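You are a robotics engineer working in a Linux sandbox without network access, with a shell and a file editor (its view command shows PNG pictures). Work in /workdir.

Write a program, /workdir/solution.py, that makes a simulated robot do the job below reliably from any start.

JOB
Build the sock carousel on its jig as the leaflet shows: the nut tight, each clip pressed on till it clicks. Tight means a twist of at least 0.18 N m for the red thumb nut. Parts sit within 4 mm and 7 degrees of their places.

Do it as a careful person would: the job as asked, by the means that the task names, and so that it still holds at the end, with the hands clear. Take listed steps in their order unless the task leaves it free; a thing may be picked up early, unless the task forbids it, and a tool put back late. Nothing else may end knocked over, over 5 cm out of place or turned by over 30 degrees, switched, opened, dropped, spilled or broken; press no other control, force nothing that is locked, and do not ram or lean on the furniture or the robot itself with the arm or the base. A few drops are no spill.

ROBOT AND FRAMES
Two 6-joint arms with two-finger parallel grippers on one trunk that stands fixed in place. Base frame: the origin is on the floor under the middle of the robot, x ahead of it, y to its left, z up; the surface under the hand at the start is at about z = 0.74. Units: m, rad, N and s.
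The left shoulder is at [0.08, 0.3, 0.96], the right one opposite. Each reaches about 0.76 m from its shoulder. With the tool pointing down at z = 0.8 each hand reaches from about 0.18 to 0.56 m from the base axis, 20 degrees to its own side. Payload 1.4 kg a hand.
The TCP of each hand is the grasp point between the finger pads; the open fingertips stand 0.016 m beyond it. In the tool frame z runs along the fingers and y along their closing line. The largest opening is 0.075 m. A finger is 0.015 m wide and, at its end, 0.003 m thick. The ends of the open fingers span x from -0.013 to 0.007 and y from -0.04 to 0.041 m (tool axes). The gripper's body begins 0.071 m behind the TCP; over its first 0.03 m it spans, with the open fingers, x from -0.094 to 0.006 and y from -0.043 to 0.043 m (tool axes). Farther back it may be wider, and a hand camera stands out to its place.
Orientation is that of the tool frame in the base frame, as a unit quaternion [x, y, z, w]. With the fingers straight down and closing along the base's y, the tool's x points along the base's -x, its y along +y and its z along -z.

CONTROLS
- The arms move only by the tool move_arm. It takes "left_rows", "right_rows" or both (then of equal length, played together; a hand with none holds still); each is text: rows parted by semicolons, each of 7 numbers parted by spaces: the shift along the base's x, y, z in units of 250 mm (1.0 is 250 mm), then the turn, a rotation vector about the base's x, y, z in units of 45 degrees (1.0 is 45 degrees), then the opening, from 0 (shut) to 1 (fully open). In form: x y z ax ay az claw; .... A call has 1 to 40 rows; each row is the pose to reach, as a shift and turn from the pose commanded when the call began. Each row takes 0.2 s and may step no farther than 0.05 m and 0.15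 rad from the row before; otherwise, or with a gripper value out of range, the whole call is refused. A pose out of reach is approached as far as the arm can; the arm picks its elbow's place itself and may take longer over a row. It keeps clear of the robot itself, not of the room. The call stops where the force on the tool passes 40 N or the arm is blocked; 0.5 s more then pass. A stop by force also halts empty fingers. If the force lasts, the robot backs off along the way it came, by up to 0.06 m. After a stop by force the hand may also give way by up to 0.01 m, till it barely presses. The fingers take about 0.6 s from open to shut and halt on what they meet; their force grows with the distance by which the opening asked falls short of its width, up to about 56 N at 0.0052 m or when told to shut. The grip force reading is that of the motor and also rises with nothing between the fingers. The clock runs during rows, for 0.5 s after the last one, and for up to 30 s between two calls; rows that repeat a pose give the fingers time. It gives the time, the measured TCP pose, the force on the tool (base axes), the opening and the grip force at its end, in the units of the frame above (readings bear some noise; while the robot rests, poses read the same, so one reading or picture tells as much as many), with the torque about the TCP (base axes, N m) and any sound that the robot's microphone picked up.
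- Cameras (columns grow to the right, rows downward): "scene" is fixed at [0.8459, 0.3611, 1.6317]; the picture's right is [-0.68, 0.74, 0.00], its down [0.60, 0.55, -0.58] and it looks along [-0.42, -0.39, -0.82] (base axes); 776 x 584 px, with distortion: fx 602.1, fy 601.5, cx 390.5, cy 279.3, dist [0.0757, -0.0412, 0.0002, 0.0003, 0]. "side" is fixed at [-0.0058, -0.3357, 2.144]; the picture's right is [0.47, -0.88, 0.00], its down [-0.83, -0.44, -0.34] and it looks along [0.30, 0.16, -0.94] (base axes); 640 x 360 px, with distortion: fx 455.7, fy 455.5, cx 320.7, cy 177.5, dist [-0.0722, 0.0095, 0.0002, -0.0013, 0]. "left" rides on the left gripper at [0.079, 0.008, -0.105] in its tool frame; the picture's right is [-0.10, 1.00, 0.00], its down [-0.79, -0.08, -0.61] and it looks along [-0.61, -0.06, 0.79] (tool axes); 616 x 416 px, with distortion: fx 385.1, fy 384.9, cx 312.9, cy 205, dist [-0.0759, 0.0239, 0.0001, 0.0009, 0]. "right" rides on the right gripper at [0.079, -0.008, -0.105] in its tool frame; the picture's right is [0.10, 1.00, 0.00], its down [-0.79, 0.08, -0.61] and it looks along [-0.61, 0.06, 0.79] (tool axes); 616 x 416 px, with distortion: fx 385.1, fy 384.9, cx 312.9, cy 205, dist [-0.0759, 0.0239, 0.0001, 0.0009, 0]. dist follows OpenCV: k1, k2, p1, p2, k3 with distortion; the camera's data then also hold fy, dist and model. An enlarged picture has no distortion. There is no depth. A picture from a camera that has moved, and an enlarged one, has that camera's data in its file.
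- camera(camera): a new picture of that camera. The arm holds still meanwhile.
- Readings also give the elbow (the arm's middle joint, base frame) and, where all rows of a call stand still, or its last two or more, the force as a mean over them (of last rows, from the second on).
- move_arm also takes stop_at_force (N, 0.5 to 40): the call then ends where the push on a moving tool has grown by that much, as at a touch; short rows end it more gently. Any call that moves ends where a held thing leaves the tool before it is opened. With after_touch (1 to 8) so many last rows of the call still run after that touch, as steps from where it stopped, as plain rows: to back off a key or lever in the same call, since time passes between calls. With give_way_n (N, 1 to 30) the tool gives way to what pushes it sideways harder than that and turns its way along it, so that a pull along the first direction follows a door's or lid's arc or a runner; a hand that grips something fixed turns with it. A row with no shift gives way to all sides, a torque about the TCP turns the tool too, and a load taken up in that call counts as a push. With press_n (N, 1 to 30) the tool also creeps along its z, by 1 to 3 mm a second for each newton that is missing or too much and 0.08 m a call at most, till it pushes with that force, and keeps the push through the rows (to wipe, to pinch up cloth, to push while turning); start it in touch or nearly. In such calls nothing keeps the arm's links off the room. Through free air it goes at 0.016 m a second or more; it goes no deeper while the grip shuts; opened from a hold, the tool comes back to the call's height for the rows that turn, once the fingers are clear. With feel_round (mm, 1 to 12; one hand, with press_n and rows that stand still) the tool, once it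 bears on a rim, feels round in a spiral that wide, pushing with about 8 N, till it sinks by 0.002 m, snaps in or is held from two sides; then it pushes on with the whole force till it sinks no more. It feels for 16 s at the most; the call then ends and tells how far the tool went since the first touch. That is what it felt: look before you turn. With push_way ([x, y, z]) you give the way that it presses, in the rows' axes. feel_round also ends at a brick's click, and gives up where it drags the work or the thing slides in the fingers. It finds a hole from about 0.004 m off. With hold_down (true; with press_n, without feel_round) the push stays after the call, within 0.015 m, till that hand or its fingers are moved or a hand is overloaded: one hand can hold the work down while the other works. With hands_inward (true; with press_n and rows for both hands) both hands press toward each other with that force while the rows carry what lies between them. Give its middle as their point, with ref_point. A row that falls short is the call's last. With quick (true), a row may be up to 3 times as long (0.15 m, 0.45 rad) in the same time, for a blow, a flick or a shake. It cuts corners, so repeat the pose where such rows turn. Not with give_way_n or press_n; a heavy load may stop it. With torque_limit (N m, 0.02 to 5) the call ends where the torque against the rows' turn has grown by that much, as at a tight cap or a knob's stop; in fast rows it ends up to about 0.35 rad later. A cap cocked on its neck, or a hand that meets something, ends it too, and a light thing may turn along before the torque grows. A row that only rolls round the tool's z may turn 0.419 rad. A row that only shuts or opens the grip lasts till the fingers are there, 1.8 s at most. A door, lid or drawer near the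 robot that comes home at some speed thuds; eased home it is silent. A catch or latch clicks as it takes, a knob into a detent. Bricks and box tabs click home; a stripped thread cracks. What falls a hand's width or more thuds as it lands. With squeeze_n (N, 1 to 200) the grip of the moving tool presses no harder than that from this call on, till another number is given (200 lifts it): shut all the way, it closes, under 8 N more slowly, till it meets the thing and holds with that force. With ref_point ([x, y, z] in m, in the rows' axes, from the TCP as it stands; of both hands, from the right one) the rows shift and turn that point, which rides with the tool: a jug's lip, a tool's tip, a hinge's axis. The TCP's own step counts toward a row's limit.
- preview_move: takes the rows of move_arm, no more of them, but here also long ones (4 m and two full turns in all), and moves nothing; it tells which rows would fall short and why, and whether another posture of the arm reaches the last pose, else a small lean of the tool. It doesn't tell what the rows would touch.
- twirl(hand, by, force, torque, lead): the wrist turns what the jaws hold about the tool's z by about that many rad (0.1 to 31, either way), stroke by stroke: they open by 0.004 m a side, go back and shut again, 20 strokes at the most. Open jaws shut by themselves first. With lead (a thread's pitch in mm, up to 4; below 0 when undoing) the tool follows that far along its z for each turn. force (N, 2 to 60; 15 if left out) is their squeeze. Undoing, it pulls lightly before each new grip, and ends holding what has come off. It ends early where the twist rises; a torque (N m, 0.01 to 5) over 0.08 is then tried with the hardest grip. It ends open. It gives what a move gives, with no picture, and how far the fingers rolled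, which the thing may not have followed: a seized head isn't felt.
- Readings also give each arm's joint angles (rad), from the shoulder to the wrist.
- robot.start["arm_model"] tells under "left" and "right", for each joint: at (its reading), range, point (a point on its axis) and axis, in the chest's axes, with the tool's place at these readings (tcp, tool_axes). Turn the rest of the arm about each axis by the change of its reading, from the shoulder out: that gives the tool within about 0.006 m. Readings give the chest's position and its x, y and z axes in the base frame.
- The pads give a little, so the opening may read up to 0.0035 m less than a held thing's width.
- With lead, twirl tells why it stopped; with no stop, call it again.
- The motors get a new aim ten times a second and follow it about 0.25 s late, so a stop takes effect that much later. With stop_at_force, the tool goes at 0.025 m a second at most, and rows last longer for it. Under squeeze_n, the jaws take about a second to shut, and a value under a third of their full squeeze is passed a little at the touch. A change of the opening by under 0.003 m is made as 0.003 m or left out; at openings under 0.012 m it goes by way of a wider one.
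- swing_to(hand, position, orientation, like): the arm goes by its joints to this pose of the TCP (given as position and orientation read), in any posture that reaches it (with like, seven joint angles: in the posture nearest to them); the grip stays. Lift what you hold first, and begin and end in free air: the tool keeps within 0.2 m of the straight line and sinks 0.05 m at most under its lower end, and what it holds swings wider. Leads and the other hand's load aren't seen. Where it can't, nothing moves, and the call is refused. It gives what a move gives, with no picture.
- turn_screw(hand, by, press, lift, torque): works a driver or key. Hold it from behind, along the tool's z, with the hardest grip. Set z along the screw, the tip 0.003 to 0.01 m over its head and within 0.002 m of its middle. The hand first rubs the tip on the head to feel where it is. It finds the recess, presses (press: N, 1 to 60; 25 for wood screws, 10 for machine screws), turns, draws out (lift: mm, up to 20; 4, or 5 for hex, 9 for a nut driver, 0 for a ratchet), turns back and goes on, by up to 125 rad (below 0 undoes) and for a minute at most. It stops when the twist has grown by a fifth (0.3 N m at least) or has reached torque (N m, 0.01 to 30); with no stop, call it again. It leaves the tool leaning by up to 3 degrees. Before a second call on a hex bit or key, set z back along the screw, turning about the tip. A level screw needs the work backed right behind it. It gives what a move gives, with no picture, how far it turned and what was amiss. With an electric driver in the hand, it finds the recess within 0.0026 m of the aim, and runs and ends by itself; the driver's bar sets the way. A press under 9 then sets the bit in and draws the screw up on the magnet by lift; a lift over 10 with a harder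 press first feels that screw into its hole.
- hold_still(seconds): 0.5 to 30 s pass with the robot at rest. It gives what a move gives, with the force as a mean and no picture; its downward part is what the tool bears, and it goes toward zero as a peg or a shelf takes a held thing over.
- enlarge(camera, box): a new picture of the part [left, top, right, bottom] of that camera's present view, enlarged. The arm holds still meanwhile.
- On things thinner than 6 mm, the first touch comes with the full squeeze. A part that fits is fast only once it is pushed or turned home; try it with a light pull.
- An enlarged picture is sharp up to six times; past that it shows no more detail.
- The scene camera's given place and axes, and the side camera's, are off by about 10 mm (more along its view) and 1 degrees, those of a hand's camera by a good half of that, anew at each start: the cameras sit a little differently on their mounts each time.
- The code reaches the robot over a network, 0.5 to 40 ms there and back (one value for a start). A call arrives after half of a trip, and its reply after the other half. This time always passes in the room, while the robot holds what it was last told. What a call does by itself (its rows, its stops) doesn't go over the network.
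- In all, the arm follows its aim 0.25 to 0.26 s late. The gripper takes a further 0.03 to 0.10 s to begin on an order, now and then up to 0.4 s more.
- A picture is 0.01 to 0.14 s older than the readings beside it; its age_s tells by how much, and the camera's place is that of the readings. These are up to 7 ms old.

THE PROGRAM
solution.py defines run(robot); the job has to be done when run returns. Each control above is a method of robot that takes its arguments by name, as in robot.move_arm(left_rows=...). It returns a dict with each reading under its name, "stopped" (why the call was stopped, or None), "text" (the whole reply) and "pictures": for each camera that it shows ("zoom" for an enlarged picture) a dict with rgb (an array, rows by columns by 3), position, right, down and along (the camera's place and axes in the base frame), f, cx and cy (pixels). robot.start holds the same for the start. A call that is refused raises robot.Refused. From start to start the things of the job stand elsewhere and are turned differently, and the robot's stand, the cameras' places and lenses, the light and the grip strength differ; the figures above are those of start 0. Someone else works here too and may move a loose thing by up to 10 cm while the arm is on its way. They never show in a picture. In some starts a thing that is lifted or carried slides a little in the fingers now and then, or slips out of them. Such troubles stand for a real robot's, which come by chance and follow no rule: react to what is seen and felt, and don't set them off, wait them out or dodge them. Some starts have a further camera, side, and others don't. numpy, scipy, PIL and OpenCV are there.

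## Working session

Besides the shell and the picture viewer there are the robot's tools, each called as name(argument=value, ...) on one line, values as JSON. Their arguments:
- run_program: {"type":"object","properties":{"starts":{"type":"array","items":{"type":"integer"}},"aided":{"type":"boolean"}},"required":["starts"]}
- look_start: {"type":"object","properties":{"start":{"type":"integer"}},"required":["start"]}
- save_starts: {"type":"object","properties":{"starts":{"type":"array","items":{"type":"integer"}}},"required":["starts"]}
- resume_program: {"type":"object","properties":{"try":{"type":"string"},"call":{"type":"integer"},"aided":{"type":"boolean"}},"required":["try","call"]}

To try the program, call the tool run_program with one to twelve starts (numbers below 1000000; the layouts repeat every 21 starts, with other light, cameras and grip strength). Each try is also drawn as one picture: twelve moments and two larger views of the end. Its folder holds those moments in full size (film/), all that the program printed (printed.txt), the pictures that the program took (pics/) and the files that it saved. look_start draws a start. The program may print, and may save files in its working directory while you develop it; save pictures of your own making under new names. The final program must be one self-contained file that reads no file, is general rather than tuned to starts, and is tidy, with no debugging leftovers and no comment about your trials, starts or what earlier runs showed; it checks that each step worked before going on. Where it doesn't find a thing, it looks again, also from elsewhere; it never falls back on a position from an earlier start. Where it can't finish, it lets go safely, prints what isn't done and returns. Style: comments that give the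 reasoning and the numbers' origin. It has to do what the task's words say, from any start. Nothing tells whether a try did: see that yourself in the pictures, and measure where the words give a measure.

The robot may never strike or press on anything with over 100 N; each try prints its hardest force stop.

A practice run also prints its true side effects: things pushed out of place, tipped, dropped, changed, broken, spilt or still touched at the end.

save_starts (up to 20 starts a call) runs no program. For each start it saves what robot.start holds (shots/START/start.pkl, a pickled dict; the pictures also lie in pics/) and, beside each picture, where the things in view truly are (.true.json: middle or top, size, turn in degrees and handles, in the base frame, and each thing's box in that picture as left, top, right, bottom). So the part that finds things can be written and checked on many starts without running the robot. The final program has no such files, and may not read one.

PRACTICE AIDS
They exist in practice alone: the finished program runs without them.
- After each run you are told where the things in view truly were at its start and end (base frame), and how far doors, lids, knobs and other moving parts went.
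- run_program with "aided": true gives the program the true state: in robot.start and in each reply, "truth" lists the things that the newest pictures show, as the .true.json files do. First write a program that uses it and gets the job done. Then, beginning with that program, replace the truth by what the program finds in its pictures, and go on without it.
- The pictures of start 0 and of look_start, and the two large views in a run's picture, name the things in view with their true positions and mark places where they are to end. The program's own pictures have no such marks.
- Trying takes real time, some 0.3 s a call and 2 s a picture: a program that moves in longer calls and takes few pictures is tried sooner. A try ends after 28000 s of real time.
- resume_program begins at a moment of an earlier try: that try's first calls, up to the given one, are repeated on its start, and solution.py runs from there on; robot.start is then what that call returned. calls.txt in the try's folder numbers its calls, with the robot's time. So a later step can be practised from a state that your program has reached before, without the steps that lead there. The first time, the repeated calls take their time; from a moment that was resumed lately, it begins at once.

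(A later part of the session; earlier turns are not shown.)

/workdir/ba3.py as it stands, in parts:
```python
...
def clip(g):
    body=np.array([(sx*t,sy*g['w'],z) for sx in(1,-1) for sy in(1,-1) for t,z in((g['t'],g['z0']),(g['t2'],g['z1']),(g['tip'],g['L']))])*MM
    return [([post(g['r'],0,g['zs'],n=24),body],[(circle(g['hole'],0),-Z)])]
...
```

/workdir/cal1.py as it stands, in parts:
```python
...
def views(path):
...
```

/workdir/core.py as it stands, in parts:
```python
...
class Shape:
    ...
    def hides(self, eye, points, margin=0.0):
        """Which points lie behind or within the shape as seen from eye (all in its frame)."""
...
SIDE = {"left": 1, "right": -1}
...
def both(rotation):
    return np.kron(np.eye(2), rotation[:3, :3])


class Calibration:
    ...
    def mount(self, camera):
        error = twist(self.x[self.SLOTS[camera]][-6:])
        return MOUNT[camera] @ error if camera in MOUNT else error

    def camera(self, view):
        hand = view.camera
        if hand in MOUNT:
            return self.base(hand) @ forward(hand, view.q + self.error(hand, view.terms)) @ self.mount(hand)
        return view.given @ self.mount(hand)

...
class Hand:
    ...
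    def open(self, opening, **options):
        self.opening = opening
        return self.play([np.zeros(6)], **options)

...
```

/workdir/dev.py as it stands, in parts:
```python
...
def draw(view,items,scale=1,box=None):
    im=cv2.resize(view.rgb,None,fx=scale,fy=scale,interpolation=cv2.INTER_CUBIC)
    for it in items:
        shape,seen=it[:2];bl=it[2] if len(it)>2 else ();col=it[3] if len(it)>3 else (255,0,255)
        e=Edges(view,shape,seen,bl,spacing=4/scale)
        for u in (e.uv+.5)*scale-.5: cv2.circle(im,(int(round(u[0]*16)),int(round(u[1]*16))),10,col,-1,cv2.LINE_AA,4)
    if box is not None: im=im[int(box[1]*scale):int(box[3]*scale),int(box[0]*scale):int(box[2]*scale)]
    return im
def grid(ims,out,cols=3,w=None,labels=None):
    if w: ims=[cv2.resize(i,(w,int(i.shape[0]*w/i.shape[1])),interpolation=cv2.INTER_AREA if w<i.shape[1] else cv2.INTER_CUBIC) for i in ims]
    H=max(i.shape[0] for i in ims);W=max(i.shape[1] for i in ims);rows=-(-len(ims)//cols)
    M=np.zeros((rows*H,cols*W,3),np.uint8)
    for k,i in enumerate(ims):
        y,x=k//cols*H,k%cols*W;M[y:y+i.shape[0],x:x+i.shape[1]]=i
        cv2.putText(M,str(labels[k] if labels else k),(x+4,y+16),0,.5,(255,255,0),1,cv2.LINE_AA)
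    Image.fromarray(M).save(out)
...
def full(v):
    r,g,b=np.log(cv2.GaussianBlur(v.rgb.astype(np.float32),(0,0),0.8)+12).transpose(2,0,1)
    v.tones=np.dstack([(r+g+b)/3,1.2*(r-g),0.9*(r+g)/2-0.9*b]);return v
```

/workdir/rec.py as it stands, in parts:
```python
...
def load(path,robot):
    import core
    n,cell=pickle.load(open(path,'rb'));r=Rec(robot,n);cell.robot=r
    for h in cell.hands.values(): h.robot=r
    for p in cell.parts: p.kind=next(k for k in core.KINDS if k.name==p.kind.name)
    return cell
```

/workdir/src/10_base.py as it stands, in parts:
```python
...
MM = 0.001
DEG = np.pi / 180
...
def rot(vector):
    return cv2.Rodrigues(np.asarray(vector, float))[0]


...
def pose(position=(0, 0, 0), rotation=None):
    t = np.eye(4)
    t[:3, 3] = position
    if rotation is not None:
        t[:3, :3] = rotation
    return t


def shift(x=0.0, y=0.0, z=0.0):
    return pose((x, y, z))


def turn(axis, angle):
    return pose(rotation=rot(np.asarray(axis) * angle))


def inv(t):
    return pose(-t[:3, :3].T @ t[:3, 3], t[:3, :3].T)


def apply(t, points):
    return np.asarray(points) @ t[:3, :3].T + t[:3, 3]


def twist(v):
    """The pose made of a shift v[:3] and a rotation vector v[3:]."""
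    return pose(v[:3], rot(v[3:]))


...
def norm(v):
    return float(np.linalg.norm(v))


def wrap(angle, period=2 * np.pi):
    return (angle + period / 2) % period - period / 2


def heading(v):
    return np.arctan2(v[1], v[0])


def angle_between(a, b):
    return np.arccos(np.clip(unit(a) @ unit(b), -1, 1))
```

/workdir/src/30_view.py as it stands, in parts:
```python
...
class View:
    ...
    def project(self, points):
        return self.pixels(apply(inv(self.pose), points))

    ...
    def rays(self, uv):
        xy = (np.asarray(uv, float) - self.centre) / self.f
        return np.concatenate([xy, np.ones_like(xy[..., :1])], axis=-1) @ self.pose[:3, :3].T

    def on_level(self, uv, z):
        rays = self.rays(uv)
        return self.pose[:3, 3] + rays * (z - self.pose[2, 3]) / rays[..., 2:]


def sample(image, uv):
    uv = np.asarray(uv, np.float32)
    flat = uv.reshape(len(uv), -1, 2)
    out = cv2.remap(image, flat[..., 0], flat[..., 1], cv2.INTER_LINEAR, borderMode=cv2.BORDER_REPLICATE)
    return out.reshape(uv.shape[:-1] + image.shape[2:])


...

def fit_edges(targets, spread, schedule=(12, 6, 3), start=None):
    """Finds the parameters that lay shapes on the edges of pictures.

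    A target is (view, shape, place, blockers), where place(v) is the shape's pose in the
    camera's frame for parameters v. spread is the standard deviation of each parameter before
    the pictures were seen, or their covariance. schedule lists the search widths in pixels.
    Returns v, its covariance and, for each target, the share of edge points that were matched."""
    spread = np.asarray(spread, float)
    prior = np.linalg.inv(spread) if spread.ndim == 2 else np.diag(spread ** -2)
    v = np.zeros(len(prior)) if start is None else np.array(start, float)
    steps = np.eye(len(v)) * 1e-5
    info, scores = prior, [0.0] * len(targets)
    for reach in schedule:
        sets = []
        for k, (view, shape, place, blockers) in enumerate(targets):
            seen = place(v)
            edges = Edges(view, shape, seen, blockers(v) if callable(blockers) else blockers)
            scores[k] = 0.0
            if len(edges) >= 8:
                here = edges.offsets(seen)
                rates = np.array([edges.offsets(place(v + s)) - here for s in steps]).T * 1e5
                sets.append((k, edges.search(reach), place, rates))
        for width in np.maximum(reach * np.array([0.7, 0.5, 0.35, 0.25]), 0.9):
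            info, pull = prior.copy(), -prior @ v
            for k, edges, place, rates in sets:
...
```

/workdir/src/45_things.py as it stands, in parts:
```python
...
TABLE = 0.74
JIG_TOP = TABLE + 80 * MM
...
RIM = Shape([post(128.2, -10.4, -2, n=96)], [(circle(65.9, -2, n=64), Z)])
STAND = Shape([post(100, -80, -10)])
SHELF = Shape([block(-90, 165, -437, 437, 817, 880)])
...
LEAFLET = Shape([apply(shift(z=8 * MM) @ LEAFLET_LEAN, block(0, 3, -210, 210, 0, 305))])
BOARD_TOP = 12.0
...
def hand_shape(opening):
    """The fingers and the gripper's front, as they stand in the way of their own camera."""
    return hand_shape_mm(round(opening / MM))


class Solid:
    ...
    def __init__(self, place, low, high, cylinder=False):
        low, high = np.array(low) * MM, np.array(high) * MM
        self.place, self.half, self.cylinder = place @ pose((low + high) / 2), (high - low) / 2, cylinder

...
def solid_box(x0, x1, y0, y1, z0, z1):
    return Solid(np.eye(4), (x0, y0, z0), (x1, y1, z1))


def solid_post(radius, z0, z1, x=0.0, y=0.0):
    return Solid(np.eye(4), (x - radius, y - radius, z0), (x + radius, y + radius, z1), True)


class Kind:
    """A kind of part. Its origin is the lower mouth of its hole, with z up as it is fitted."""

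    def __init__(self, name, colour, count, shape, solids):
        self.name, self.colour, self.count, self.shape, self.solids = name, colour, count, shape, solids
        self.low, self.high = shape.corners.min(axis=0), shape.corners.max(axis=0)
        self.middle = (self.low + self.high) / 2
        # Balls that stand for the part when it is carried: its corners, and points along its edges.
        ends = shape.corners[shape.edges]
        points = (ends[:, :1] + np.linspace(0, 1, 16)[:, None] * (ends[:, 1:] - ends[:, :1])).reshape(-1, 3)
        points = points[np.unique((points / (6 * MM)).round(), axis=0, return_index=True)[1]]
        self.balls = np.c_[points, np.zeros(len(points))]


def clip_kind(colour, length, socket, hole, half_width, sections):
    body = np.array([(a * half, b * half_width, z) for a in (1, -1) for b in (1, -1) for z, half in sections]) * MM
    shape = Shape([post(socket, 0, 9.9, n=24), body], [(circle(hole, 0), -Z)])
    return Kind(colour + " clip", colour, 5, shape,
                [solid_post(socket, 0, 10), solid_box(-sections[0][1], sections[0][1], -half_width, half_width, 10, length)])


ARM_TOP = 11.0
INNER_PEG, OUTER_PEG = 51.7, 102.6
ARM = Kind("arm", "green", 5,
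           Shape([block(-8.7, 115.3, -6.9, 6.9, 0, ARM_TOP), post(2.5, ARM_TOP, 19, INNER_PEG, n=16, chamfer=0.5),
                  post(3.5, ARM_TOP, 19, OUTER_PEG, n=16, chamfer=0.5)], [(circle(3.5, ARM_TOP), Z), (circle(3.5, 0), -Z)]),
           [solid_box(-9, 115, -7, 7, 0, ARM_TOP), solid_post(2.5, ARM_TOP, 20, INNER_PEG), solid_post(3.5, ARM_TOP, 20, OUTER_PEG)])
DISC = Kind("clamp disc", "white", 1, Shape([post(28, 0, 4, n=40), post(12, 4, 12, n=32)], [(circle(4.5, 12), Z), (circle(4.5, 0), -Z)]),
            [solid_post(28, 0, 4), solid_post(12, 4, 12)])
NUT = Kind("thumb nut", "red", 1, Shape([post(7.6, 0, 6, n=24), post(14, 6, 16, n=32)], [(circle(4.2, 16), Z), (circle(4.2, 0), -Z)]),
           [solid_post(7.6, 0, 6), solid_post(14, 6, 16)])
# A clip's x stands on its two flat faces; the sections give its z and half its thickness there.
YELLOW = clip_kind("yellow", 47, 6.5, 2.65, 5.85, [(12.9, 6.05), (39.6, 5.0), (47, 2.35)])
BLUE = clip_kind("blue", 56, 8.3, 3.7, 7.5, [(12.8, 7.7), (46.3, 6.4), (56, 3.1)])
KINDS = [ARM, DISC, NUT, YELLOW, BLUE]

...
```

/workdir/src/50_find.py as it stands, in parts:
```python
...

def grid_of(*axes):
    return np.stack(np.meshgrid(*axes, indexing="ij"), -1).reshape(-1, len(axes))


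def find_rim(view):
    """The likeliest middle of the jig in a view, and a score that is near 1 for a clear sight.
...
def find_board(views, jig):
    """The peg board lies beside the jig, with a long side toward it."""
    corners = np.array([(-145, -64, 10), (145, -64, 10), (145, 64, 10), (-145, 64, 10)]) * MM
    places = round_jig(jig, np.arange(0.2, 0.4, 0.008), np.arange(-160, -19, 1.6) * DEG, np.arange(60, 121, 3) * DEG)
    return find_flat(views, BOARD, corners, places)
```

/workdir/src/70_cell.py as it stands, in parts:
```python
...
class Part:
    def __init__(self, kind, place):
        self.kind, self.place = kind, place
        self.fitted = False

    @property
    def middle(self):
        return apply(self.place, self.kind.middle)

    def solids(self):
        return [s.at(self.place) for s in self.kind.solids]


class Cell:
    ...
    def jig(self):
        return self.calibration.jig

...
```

View /workdir/v/a.png

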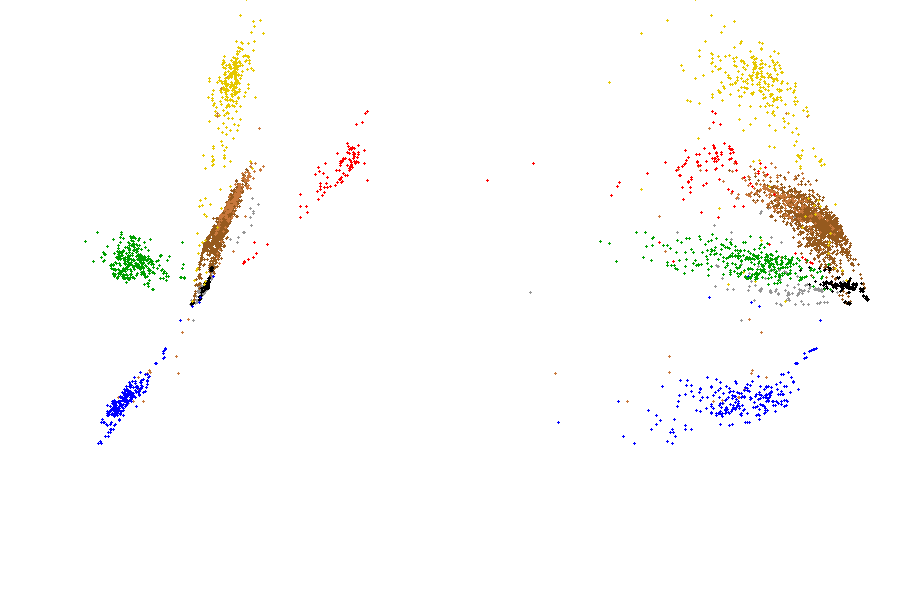

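```bash
cd /workdir; python3 - <<'E'
s=open('src/45_things.py').read()
s=s.replace('''    def __init__(self, name, colour, count, shape, solids):
        self.name, self.colour, self.count, self.shape, self.solids = name, colour, count, shape, solids
''','''    def __init__(self, name, colour, count, shape, solids, rests):
        self.name, self.colour, self.count, self.shape, self.solids = name, colour, count, shape, solids
''')
s=s.replace('''        self.balls = np.c_[points, np.zeros(len(points))]
''','''        self.balls = np.c_[points, np.zeros(len(points))]
        # Points spread through its body, where a picture has to show its colour.
        cloud = grid_of(*(np.linspace(a, b, max(5, int((b - a) / (3 * MM))) + 2)[1:-1] for a, b in zip(self.low, self.high)))
        inside = np.any([(cloud @ p[:, :3].T + p[:, 3]).max(axis=1) < -1 * MM for p in shape.planes], axis=0)
        self.body = cloud[inside][np.random.default_rng(0).permutation(inside.sum())[:60]]
        # The ways it can rest on a level top: its middle over the origin, its length along x.
        self.rests = []
        for rest in rests:
            rest = rest @ pose(-self.middle)
            self.rests.append(shift(z=-apply(rest, shape.corners)[:, 2].min()) @ rest)
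        self.round = self.high[0] - self.low[0] == self.high[1] - self.low[1] > self.high[2]
''')
s=s.replace('''    return Kind(colour + " clip", colour, 5, shape,
                [solid_post(socket, 0, 10), solid_box(-sections[0][1], sections[0][1], -half_width, half_width, 10, length)])''','''    # Lying, it rests on its socket and near the tip of its jaws.
    return Kind(colour + " clip", colour, 5, shape,
                [solid_post(socket, 0, 10), solid_box(-sections[0][1], sections[0][1], -half_width, half_width, 10, length)],
                [turn(Y, 93 * DEG), turn(Y, 91 * DEG) @ turn(Z, 90 * DEG)])''')
s=s.replace("solid_post(3.5, ARM_TOP, 20, OUTER_PEG)])","solid_post(3.5, ARM_TOP, 20, OUTER_PEG)],\n           [np.eye(4)])")
s=s.replace("solid_post(12, 4, 12)])","solid_post(12, 4, 12)], [np.eye(4)])")
s=s.replace("solid_post(14, 6, 16)])","solid_post(14, 6, 16)], [np.eye(4)])")
open('src/45_things.py','w').write(s)
s=open('src/50_find.py').read()
g='''def grid_of(*axes):
    return np.stack(np.meshgrid(*axes, indexing="ij"), -1).reshape(-1, len(axes))


'''
s=s.replace(g,'');open('src/50_find.py','w').write(s)
s=open('src/10_base.py').read();s=s.replace('def angle_between',g+'def ramp(value, low, high):\n    return np.clip((value - low) / (high - low), 0, 1)\n\n\ndef angle_between');open('src/10_base.py','w').write(s)
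E
cat > src/75_parts.py <<'E'


# ---------------------------------------------------------------- finding the parts

def colour_map(view, colour):
    """How surely each pixel has a part's colour, from 0 to 1. The limits lie midway between the
    parts' tints and those of the table and the wood, in light and in shadow."""
    light, red, yellow = view.tones.transpose(2, 0, 1)
    if colour == "green":
        return ramp(-red, 0.12, 0.26) * ramp(yellow, -0.15, -0.03)
    if colour == "blue":
        return ramp(-yellow, 0.12, 0.26) * ramp(-red, 0.08, 0.2)
    if colour == "red":
        return ramp(red - 0.6 * yellow, 0.22, 0.4)
    if colour == "yellow":
        return ramp(yellow - 1.25 * red, 0.25, 0.42) * ramp(red, -0.12, -0.02) * ramp(yellow, 0.3, 0.45)
    return ramp(-np.hypot(red, yellow), -0.3, -0.2) * ramp(light, 4.3, 4.7)


def silhouette(view, shape, place, grow=0):
    mask = np.zeros(view.rgb.shape[:2], np.uint8)
    for piece in shape.pieces:
        seen = apply(inv(view.pose) @ place, piece)
        if seen[:, 2].min() > 0.005:
            cv2.fillConvexPoly(mask, cv2.convexHull(np.clip(view.pixels(seen), -3e4, 3e4).round().astype(np.int32)), 1)
    return cv2.dilate(mask, np.ones((2 * grow + 1, 2 * grow + 1), np.uint8)) > 0


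class Finder(Cell):
    """Keeps the list of parts in step with what the pictures show."""

    def support(self, spot):
        """The height of what a thing lies on at this spot."""
        x, y, _ = apply(inv(self.board), spot)
        return TABLE + BOARD_TOP * MM * (abs(x) < 0.145 and abs(y) < 0.064)

    def by_board(self, spot):
        """Whether a clip with its middle here could lean on the board's edge or on a peg of it."""
        x, y, _ = apply(inv(self.board), spot)
        return abs(x) < 0.175 and abs(y) < 0.094

    def screens(self, view):
        """The big things that may hide a part from a camera, in the room's frame."""
        things = [(RIM, self.jig), (STAND, self.jig), (LEAFLET, self.leaflet), (SHELF, np.eye(4))]
        if view.camera in SIDE:
            things.append((hand_shape(view.opening), view.pose @ inv(self.calibration.mount(view.camera))))
        return things

    def fit_part(self, views, kind, guess, spread, schedule, without=()):
        """Lays a part on the edges of views. spread is given for a shift and a turn about its
        middle, in the guess's own axes. Returns its place and how well it fits, from 0 to 1."""
        centre, back = guess @ pose(kind.middle), pose(-kind.middle)
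        targets = []
        for view in views:
            eye = inv(view.pose)
            blockers = self.blockers(view, without) + [(RIM, eye @ self.jig, 1 * MM)] * int(centre[2, 3] < JIG_TOP)
            targets.append((view, kind.shape, lambda x, eye=eye: eye @ centre @ twist(x) @ back, blockers))
        x, _, scores = fit_edges(targets, spread, schedule, spacing=3.0)
        return centre @ twist(x) @ back, float(np.mean(scores))

    def resting_spread(self, kind, place):
        """How far a fit may take a part from a resting place, in the part's axes."""
        leaning = kind in CLIPS and self.by_board(apply(place, kind.middle))
        room = np.diag([4 * MM, 4 * MM, (4 if leaning else 1.2) * MM] + [(8 if leaning else 0.7) * DEG] * 2 + [(0.01 if kind.round else 10) * DEG]) ** 2
        return both(place.T) @ room @ both(place)

    def colour_share(self, view, colours, part_points):
        """The share of a part's points that are in sight, and the mean colour at them."""
        shown = self.in_sight(view, part_points, 3)
        return shown.mean(), sample(colours, view.project(part_points[shown])[:, None]).mean() if shown.any() else 0.0

    def settle_on(self, view, kind, spot, yaw, without=()):
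        """The resting place near a spot and heading, either way round, that fits a view best."""
        scale = view.f / norm(spot - view.pose[:3, 3])
        schedule = [max(3, int(mm * MM * scale)) for mm in (4, 2.5, 1.2)] + [3]
        fits = []
        for rest in kind.rests:
            for flip in (0,) if kind.round else (0, np.pi):
                guess = pose((*spot[:2], self.support(spot)), rot(Z * (yaw + flip))) @ rest
                fits.append(self.fit_part([view], kind, guess, self.resting_spread(kind, guess), schedule, without))
        return sorted(fits, key=lambda fit: -fit[1])

    def blob_guesses(self, view, kind, colours, unknown):
        """Spots and headings at which a part's body would cover its colour best, blob by blob."""
        count, labels, stats, centres = cv2.connectedComponentsWithStats((colours > 0.5).astype(np.uint8))
        height = apply(kind.rests[0], kind.middle)[2]
        flat = apply(kind.rests[0], kind.body)
        length, width = np.ptp(apply(kind.rests[0], kind.shape.corners), axis=0)[:2] / 2
        around = np.array([(x, y * (width + 5 * MM), height) for x in np.linspace(-length, length, 8) for y in (1, -1)]
                          + [(x * (length + 4 * MM), y * width / 2, height) for x in (1, -1) for y in (-1, -0.3, 0.3, 1)])
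        for k in 1 + np.argsort(-stats[1:, 4]):
            spot = view.on_level(centres[k], TABLE + height)
            scale = view.f / norm(spot - view.pose[:3, 3])
            if view.rays(centres[k])[2] > -0.4 or not self.on_table(spot) or stats[k, 4] < 1.1 * length * width * scale ** 2:
                continue
            pixels = np.argwhere(labels == k)[:, ::-1]
            spots = view.on_level(pixels[self.random.integers(len(pixels), size=250)], self.support(spot) + height) - height * Z
            best = None
            for yaw in [0] if kind.round else np.arange(0, 180, 5) * DEG:
                inner, outer = (view.project(spots[:, None] + p @ rot(Z * yaw).T) for p in (flat, around))
                score = sample(colours + 0.5 * unknown, inner).mean(axis=1) - 0.6 * sample(colours, outer).mean(axis=1)
                if best is None or score.max() > best[0]:
                    best = score.max(), spots[score.argmax()], yaw
            if best[0] > 0.4:
                yield best[1:]

    def disc_guesses(self, view, colours):
        """The white disc hardly stands out from the table; its dark hole does."""
        cell = 1.5 * MM
        xs, ys = np.arange(-0.26, 0.4, cell), np.arange(-0.65, 0.7, cell)
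        spots = apply(self.table, grid_of(xs, ys, [12 * MM])).reshape(len(xs), len(ys), 3)
        uv = np.clip(view.project(spots), -9, 9999)
        light, plain = sample(view.tones, uv)[..., 0], (sample(colours, uv) * view.inside(uv)).astype(np.float32)
        radius = np.hypot(*np.mgrid[-16:17, -16:17]) * cell / MM

        def mean(image, inner, outer):
            ring = ((radius >= inner) & (radius < outer)).astype(np.float32)
            return cv2.filter2D(image, -1, ring / ring.sum())

        score = (mean(light, 6.5, 10.5) - mean(light, 0, 3.5)) * (mean(plain, 7, 22) > 0.85)
        for _ in range(3):
            i, j = np.unravel_index(score.argmax(), score.shape)
            if score[i, j] > 0.12 and self.in_sight(view, spots[i, j][None])[0]:
                yield spots[i, j] - 12 * MM * Z, 0.0
            score[max(i - 12, 0):i + 13, max(j - 12, 0):j + 13] = 0

    def observe(self, view, kinds=KINDS):
        """Drops the loose parts that a view shows to be gone, and adds those that are new."""
        hidden = np.any([silhouette(view, shape, place, 2) for shape, place in self.screens(view)], axis=0)
        for kind in kinds:
            colours = (colour_map(view, kind.colour) * ~hidden).astype(np.float32)
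            for part in [p for p in self.parts if p.kind is kind]:
                distance = norm(part.middle - view.pose[:3, 3])
                shown, colour = self.colour_share(view, colours, apply(part.place, kind.body))
                if self.is_loose(part) and shown > 0.5 and distance < 0.6:
                    sharp = shown ** 2 * view.f / distance
                    if colour < 0.3 or sharp > 1.15 * part.sharp:
                        self.parts.remove(part)
                        if self.add_part(view, kind, colours, part.middle, self.lengthwise(part)) is None and colour > 0.3:
                            self.parts.append(part)
            for part in self.parts:
                if part.kind is kind:
                    colours[silhouette(view, kind.shape, part.place, 3)] = 0
            for _ in range(3):
                guesses = self.disc_guesses(view, colours) if kind is DISC else self.blob_guesses(view, kind, colours, hidden.astype(np.float32))
                added = [part for part in (self.add_part(view, kind, colours, *guess) for guess in guesses) if part]
                for part in added:
                    colours[silhouette(view, kind.shape, part.place, 3)] = 0
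                if not added or kind.count == 1:
                    break

    def add_part(self, view, kind, colours, spot, yaw):
        distance = norm(spot - view.pose[:3, 3])
        if distance > 0.62:
            return None
        fits = self.settle_on(view, kind, spot, yaw)
        place, score = fits[0]
        part = Part(kind, place)
        shown, colour = self.colour_share(view, colours, apply(place, kind.body))
        twin = any(p.kind is kind and min(s.distance(part.middle) for s in p.solids()) < 2 * MM for p in self.parts)
        self.debug_fit(view, kind, fits, shown, colour, twin)
        if twin or shown < 0.55 or colour < 0.55 or score < 0.25:
            return None
        part.sharp = shown ** 2 * view.f / distance
        self.parts.append(part)
        return part

    def lengthwise(self, part):
        """The heading of a lying part's length."""
        return heading(part.place[:3, 2 if part.kind in CLIPS else 0])

    def is_loose(self, part):
        return not part.fitted and all(part is not hand.held for hand in self.hands.values())

    def on_table(self, spot):
        x, y, _ = apply(inv(self.table), spot)
        return -0.26 < x < 0.45 and abs(y) < 0.72

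    def in_sight(self, view, spots, border=12):
        """Which spots a view shows, with no finger, jig, leaflet or shelf before them."""
        shown = view.inside(view.project(spots), border) & (apply(inv(view.pose), spots)[:, 2] > 0.05)
        for shape, place in self.screens(view):
            shown[shown] = ~shape.hides(apply(inv(place), view.pose[:3, 3]), apply(inv(place), spots[shown]), 1 * MM)
        return shown
E
python3 - <<'E'
s=open('/workdir/src/30_view.py').read()
s=s.replace("schedule=(12, 6, 3), start=None):","schedule=(12, 6, 3), spacing=5.0):").replace("v = np.zeros(len(prior)) if start is None else np.array(start, float)","v = np.zeros(len(prior))").replace("blockers(v) if callable(blockers) else blockers)","blockers, max(spacing, reach / 2))")
open('/workdir/src/30_view.py','w').write(s)
s=open('/workdir/src/45_things.py').read()
s=s.replace("KINDS = [ARM, DISC, NUT, YELLOW, BLUE]","CLIPS = [YELLOW, BLUE]\nKINDS = [ARM, DISC, NUT] + CLIPS")
open('/workdir/src/45_things.py','w').write(s)
s=open('/workdir/src/70_cell.py').read()
s=s.replace("        self.fitted = False\n","        self.fitted, self.sharp = False, 0.0\n")
open('/workdir/src/70_cell.py','w').write(s)
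E
python3 build.py; cat > det.py <<'E'
from dev import *
import time,sys
T=pickle.load(open('alltruth.pkl','rb'))
def compare(c,s):
    out=[];used=[]
    for t in T[s]:
        k={'car':ARM,'cla':DISC,'red':NUT,'yel':YELLOW,'blu':BLUE}[t['name'][:3]];P=[p for p in c.parts if p.kind is k]
        p=min(P,key=lambda p:norm(p.middle-t['centre']),default=None)
        if p is None or norm(p.middle-t['centre'])>.02: out.append(f"MISSING {t['name'][:3]} {t['centre']}");continue
        used.append(p);d=(p.middle-t['centre'])*1e3;o=f"{t['name'][0]}({d[0]:.0f},{d[1]:.0f},{d[2]:.0f})"
        if not k.round: o+=f"{wrap(c.lengthwise(p)-t['yaw']*DEG)/DEG:.0f}"
        if k in CLIPS: o+=f"/{np.degrees(np.arccos(p.place[2,2])):.0f}{'s' if abs(p.place[2,1])>.7 else ''}:{t['tilt']}"
        out.append(o)
    print(s,*out,'EXTRA',[(p.kind.name,p.middle.round(2)) for p in c.parts if p not in used])
if __name__=='__main__':
  ims=[]
  for s in(1,2,3,13,18):
    VS,log=pickle.load(open(f'runs/006_start{s}/log.pkl','rb'));c=pickle.load(open(f'runs/006_start{s}/state.pkl','rb'))[1];c.__class__=Finder
    for t,v,_ in VS: full(v).pose=c.calibration.camera(v)
    c.board,sb=find_board([v for t,v,_ in VS if t!='cal'],c.jig[:3,3]);c.table=pose((*c.jig[:2,3],TABLE),c.board[:3,:3])
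    def dbg(view,kind,fits,shown,colour,twin):
        if kind is DISC or not(twin or shown<.55) and (colour<.55 or fits[0][1]<.25):
            u=view.project(apply(fits[0][0],kind.middle));u=np.clip(u,50,view.size-51);im=draw(view,[(kind.shape,inv(view.pose)@fits[0][0])],2,[*(u-50),*(u+50)])
            ims.append((im,f'{s} {fits[0][1]:.2f} c{colour:.2f} s{shown:.1f}'))
    c.debug_fit=dbg;t0=time.time()
    for t,v,_ in VS:
        if t!='fix': c.observe(v)
    print(time.time()-t0,len(VS));compare(c,s)
  grid([i[0] for i in ims[:50]],'v/a.png',10,None,[i[1] for i in ims])
E
OMP_NUM_THREADS=1 python3 det.py
```

```text
4.839877128601074 27
1 c(1,0,-0)0 c(2,2,-1)-1 c(-2,3,0)0 c(2,4,-1)0 c(-0,0,-1)1 c(-0,2,1) r(1,3,-0) y(2,0,-0)0/93:93 y(1,1,0)1/91s:93 y(-3,-9,-1)-165/95:93 y(6,1,-0)2/93:93 y(5,-2,-0)0/93:93 b(7,-0,-3)-0/92:93 b(6,-4,-1)0/93:93 b(4,-0,-3)-2/92:93 b(6,8,-0)3/93:93 EXTRA [('blue clip', array([0.63, 0.21, 0.76]))]
5.598654747009277 32
2 c(-0,2,-0)-0 c(0,3,-1)-1 c(2,-0,-1)-0 c(1,-4,-1)1 c(3,11,-0)0 c(2,-5,-0) r(5,4,-0) y(2,2,-1)88/89s:91 y(-1,0,-0)-178/93:93 y(-1,-1,-0)-0/93:93 y(-1,-2,-0)-20/91:93 y(-3,-0,-0)0/92:93 b(-2,-2,-0)-179/84:93 b(-2,-2,0)3/91s:93 b(-1,-1,-0)2/96:93 b(-1,-2,-1)0/93:93 EXTRA [('blue clip', array([ 0.49, -0.11,  0.75]))]
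6.179617166519165 30
3 c(-2,2,-1)1 c(-2,1,-1)1 c(2,6,-0)-179 c(-3,8,-1)0 c(4,6,-1)1 c(-2,3,-0) r(-4,-4,-0) y(0,1,0)1/93:93 y(2,-9,-0)1/93:93 y(2,-4,-1)-89/91s:91 y(-0,0,1)-3/91s:93 y(1,1,-0)0/91:93 b(-1,1,-1)1/93:93 b(4,3,0)0/90:93 b(-2,-6,-1)-164/87:93 b(-0,1,-1)0/93:93 EXTRA [('blue clip', array([ 0.56, -0.08,  0.75]))]
5.570050001144409 32
13 c(6,6,-0)-180 c(2,2,-1)0 c(-1,-3,-0)-1 c(-1,-1,-0)-0 c(1,0,-0)3 c(-1,1,-1) r(-1,0,-0) y(2,-3,1)1/93:93 y(7,-3,-8)65/91s:113 y(1,-16,-11)-3/90:93 y(1,-1,-1)1/95:93 y(-1,4,0)-1/91s:93 b(-4,-17,-7)161/92:112 b(1,-3,1)1/96:93 b(3,-3,0)89/92:91 b(1,1,-0)-1/94:93 EXTRA [('blue clip', array([ 0.19, -0.24,  0.75]))]
5.117286920547485 32
18 c(4,1,-1)0 c(1,-1,-1)-0 c(-0,2,-0)-0 c(3,6,-1)-0 c(4,2,-1)-180 c(0,1,0) r(-1,3,0) y(-1,0,0)-0/91s:93 y(0,-1,1)-1/92:93 y(-1,-0,0)1/93:93 y(-1,-2,1)-1/87s:93 y(-3,-5,1)-0/93:93 b(1,-2,-1)-0/95:93 b(-1,0,-1)-2/93:93 b(-1,-1,-1)0/93:93 b(-0,-3,-1)-1/92:93 EXTRA [('blue clip', array([ 0.23, -0.47,  0.75]))]
```

View /workdir/v/a.png

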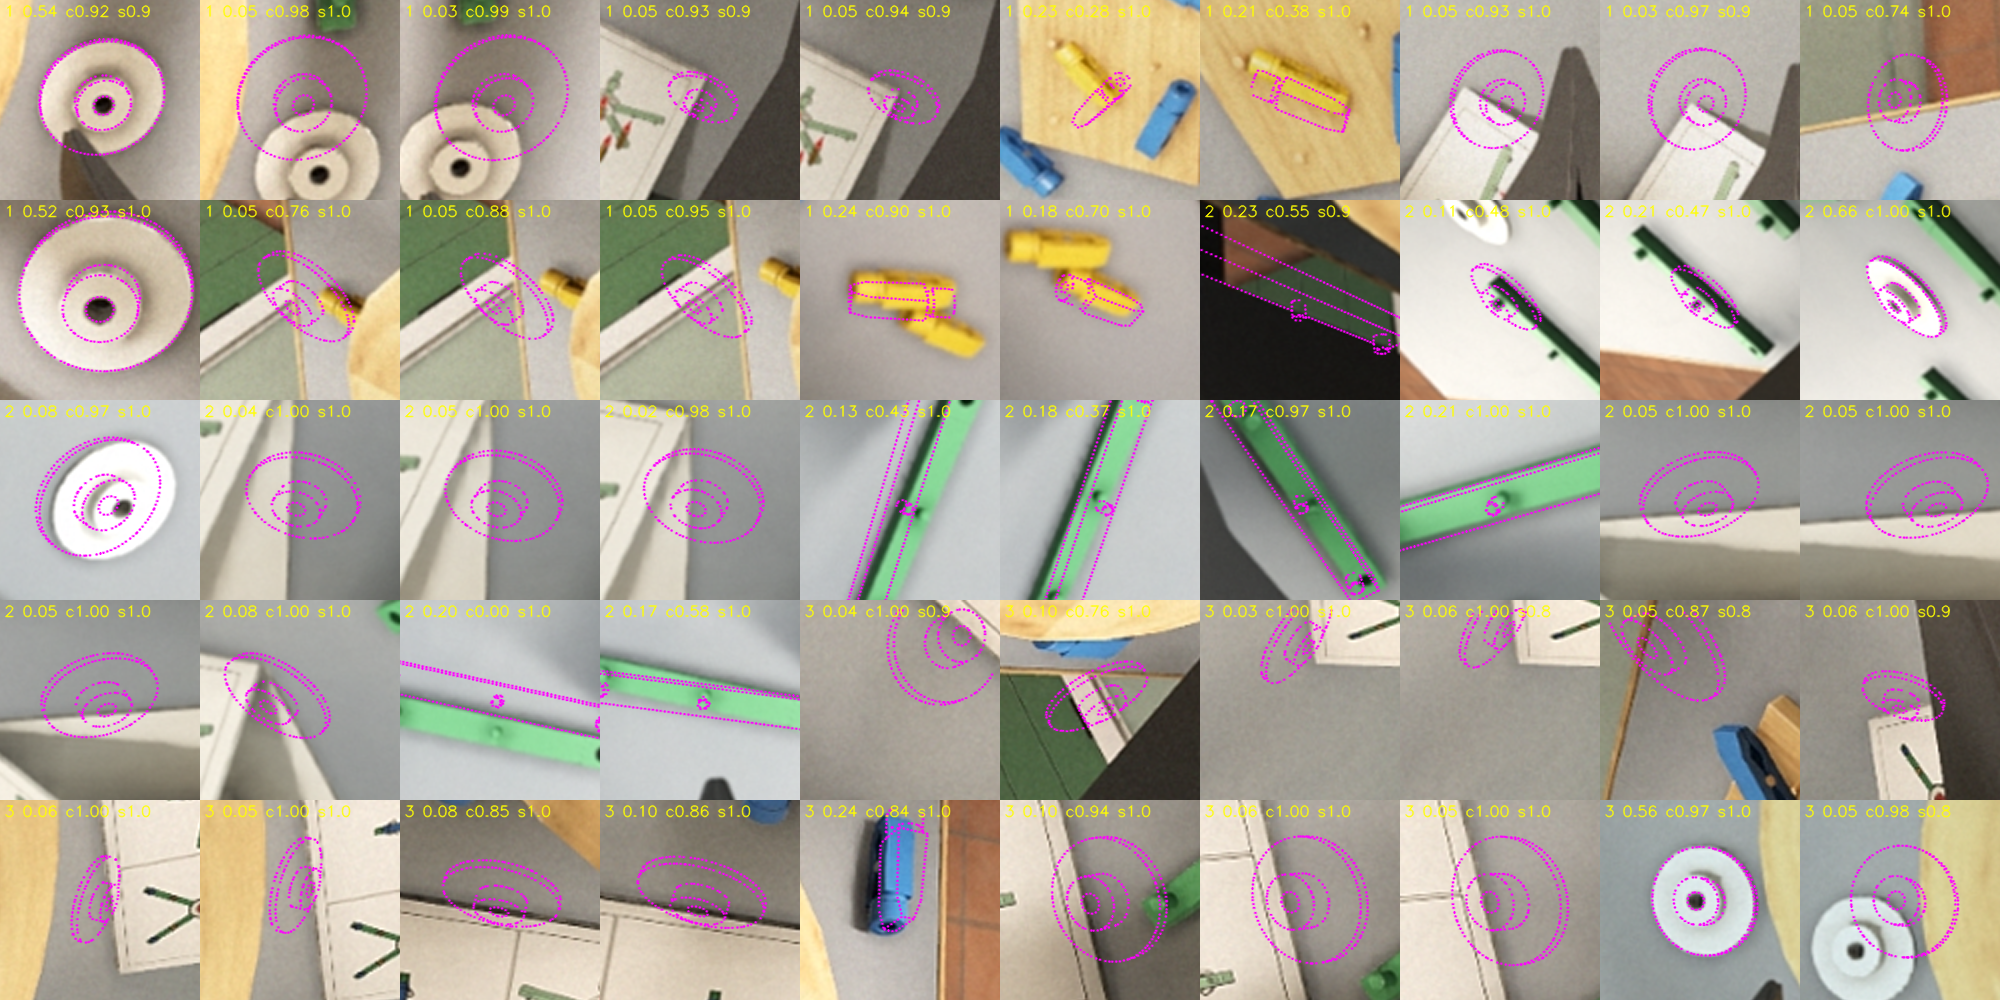

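```bash
cd /workdir && ls && wc -l src/*.py && cat build.py && cat src/10_base.py src/20_shape.py
```

```text
G.pkl
__pycache__
alltruth.pkl
ba1.pkl
ba1.py
ba2.py
ba3.py
build.py
cal0.pkl
cal1.py
cal2.py
cal8.pkl
core.py
det.py
dev.py
fing.pkl
fing.py
fing2.py
kin0.py
kin1.pkl
kin1.py
kin2.py
kin3.py
layout.pkl
montage.py
parts.pkl
pics
rec.py
runs
shots
solution.py
src
start0
stats.py
t.py
top0.py
v
xl.py
   93 src/10_base.py
   70 src/20_shape.py
  182 src/30_view.py
  218 src/40_arm.py
  131 src/45_things.py
   78 src/50_find.py
   67 src/55_room.py
  112 src/60_hand.py
  260 src/70_cell.py
  184 src/75_parts.py
 1395 total
import glob,sys
src=''.join(open(f).read() for f in sorted(glob.glob('/workdir/src/[0-9]*.py')))
open('/workdir/core.py','w').write(src)
import copy
import functools
from types import SimpleNamespace

import cv2
import numpy as np
from scipy.spatial import ConvexHull
from scipy.spatial.transform import Rotation

MM = 0.001
DEG = np.pi / 180
X, Y, Z = np.eye(3)


# ---------------------------------------------------------------- poses (4 x 4 matrices)

def rot(vector):
    return cv2.Rodrigues(np.asarray(vector, float))[0]


def rotvec(matrix):
    return Rotation.from_matrix(matrix[:3, :3]).as_rotvec()


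def pose(position=(0, 0, 0), rotation=None):
    t = np.eye(4)
    t[:3, 3] = position
    if rotation is not None:
        t[:3, :3] = rotation
    return t


def shift(x=0.0, y=0.0, z=0.0):
    return pose((x, y, z))


def turn(axis, angle):
    return pose(rotation=rot(np.asarray(axis) * angle))


def inv(t):
    return pose(-t[:3, :3].T @ t[:3, 3], t[:3, :3].T)


def apply(t, points):
    return np.asarray(points) @ t[:3, :3].T + t[:3, 3]


def twist(v):
    """The pose made of a shift v[:3] and a rotation vector v[3:]."""
    return pose(v[:3], rot(v[3:]))


def untwist(t):
    return np.r_[t[:3, 3], rotvec(t)]


def nudge(t, v):
    """t shifted by v[:3] and turned about its own origin by v[3:], both in the outer axes."""
    return pose(t[:3, 3] + v[:3], rot(v[3:]) @ t[:3, :3])


def gap(a, b):
    """The nudge that takes pose a to pose b."""
    return np.r_[b[:3, 3] - a[:3, 3], rotvec(b[:3, :3] @ a[:3, :3].T)]


def unit(v):
    return v / max(np.linalg.norm(v), 1e-12)


def norm(v):
    return float(np.linalg.norm(v))


def wrap(angle, period=2 * np.pi):
    return (angle + period / 2) % period - period / 2


def heading(v):
    return np.arctan2(v[1], v[0])


def grid_of(*axes):
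    return np.stack(np.meshgrid(*axes, indexing="ij"), -1).reshape(-1, len(axes))


def ramp(value, low, high):
    return np.clip((value - low) / (high - low), 0, 1)


def angle_between(a, b):
    return np.arccos(np.clip(unit(a) @ unit(b), -1, 1))


# ---------------------------------------------------------------- shapes

class Shape:
    """A rigid thing made of convex pieces, with the edges that a picture of it shows.

    A piece is a cloud of corners. A mark is a closed line drawn on a face (the mouth of a
    hole), given with that face's normal."""

    def __init__(self, pieces, marks=()):
        self.corners, self.planes = [], []
        edges, normals, sharp = [], [], []
        count = 0
        for piece in pieces:
            hull = ConvexHull(piece)
            # Where two pieces share their corners they meet in a seam, which doesn't show.
            shared = [np.isclose(piece[:, None], other).all(axis=2).any(axis=1) for other in pieces if other is not piece]
            self.planes.append(np.unique(hull.equations.round(7), axis=0))
            for i, face in enumerate(hull.simplices):
                for k, j in enumerate(hull.neighbors[i]):
                    bend = hull.equations[i, :3] @ hull.equations[j, :3]
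                    ends = np.delete(face, k)
                    if j > i and bend < 0.99999 and not any(s[ends].all() for s in shared):
                        edges.append(ends + count)
                        normals.append(hull.equations[[i, j], :3])
                        sharp.append(bend < np.cos(35 * DEG))
            self.corners.append(piece)
            count += len(piece)
        self.pieces = list(self.corners)
        for line, normal in marks:
            for i in range(len(line)):
                edges.append([count + i, count + (i + 1) % len(line)])
                normals.append([normal, normal])
                sharp.append(True)
            self.corners.append(line)
            count += len(line)
        self.corners = np.vstack(self.corners)
        self.edges, self.normals, self.sharp = np.array(edges), np.array(normals), np.array(sharp)

    def hides(self, eye, points, margin=0.0):
        """Which points lie behind or within the shape as seen from eye (all in its frame)."""
        hidden = np.zeros(len(points), bool)
        rays = points - eye
        for planes in self.planes:
            out = planes[:, :3] @ eye + planes[:, 3] - margin
            rate = rays @ planes[:, :3].T
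            cut = -out / np.where(np.abs(rate) < 1e-12, 1e-12, rate)
            enter = np.where(rate < 0, cut, 0).max(axis=1)
            leave = np.where(rate >= 0, cut, 1).min(axis=1)
            hidden |= enter < np.minimum(leave, 1)
        return hidden


def circle(radius, z, x=0.0, y=0.0, n=20):
    a = np.arange(n) * 2 * np.pi / n
    return np.c_[x + radius * np.cos(a), y + radius * np.sin(a), np.full(n, z)] * MM


def post(radius, z0, z1, x=0.0, y=0.0, n=20, chamfer=0.0):
    rings = [circle(radius, z0, x, y, n), circle(radius, z1 - chamfer, x, y, n)]
    return np.vstack(rings + ([circle(radius - chamfer, z1, x, y, n)] if chamfer else []))


def prism(outline, z0, z1):
    return np.array([(x, y, z) for z in (z0, z1) for x, y in outline], float) * MM


def block(x0, x1, y0, y1, z0, z1):
    return prism([(x0, y0), (x1, y0), (x1, y1), (x0, y1)], z0, z1)
```

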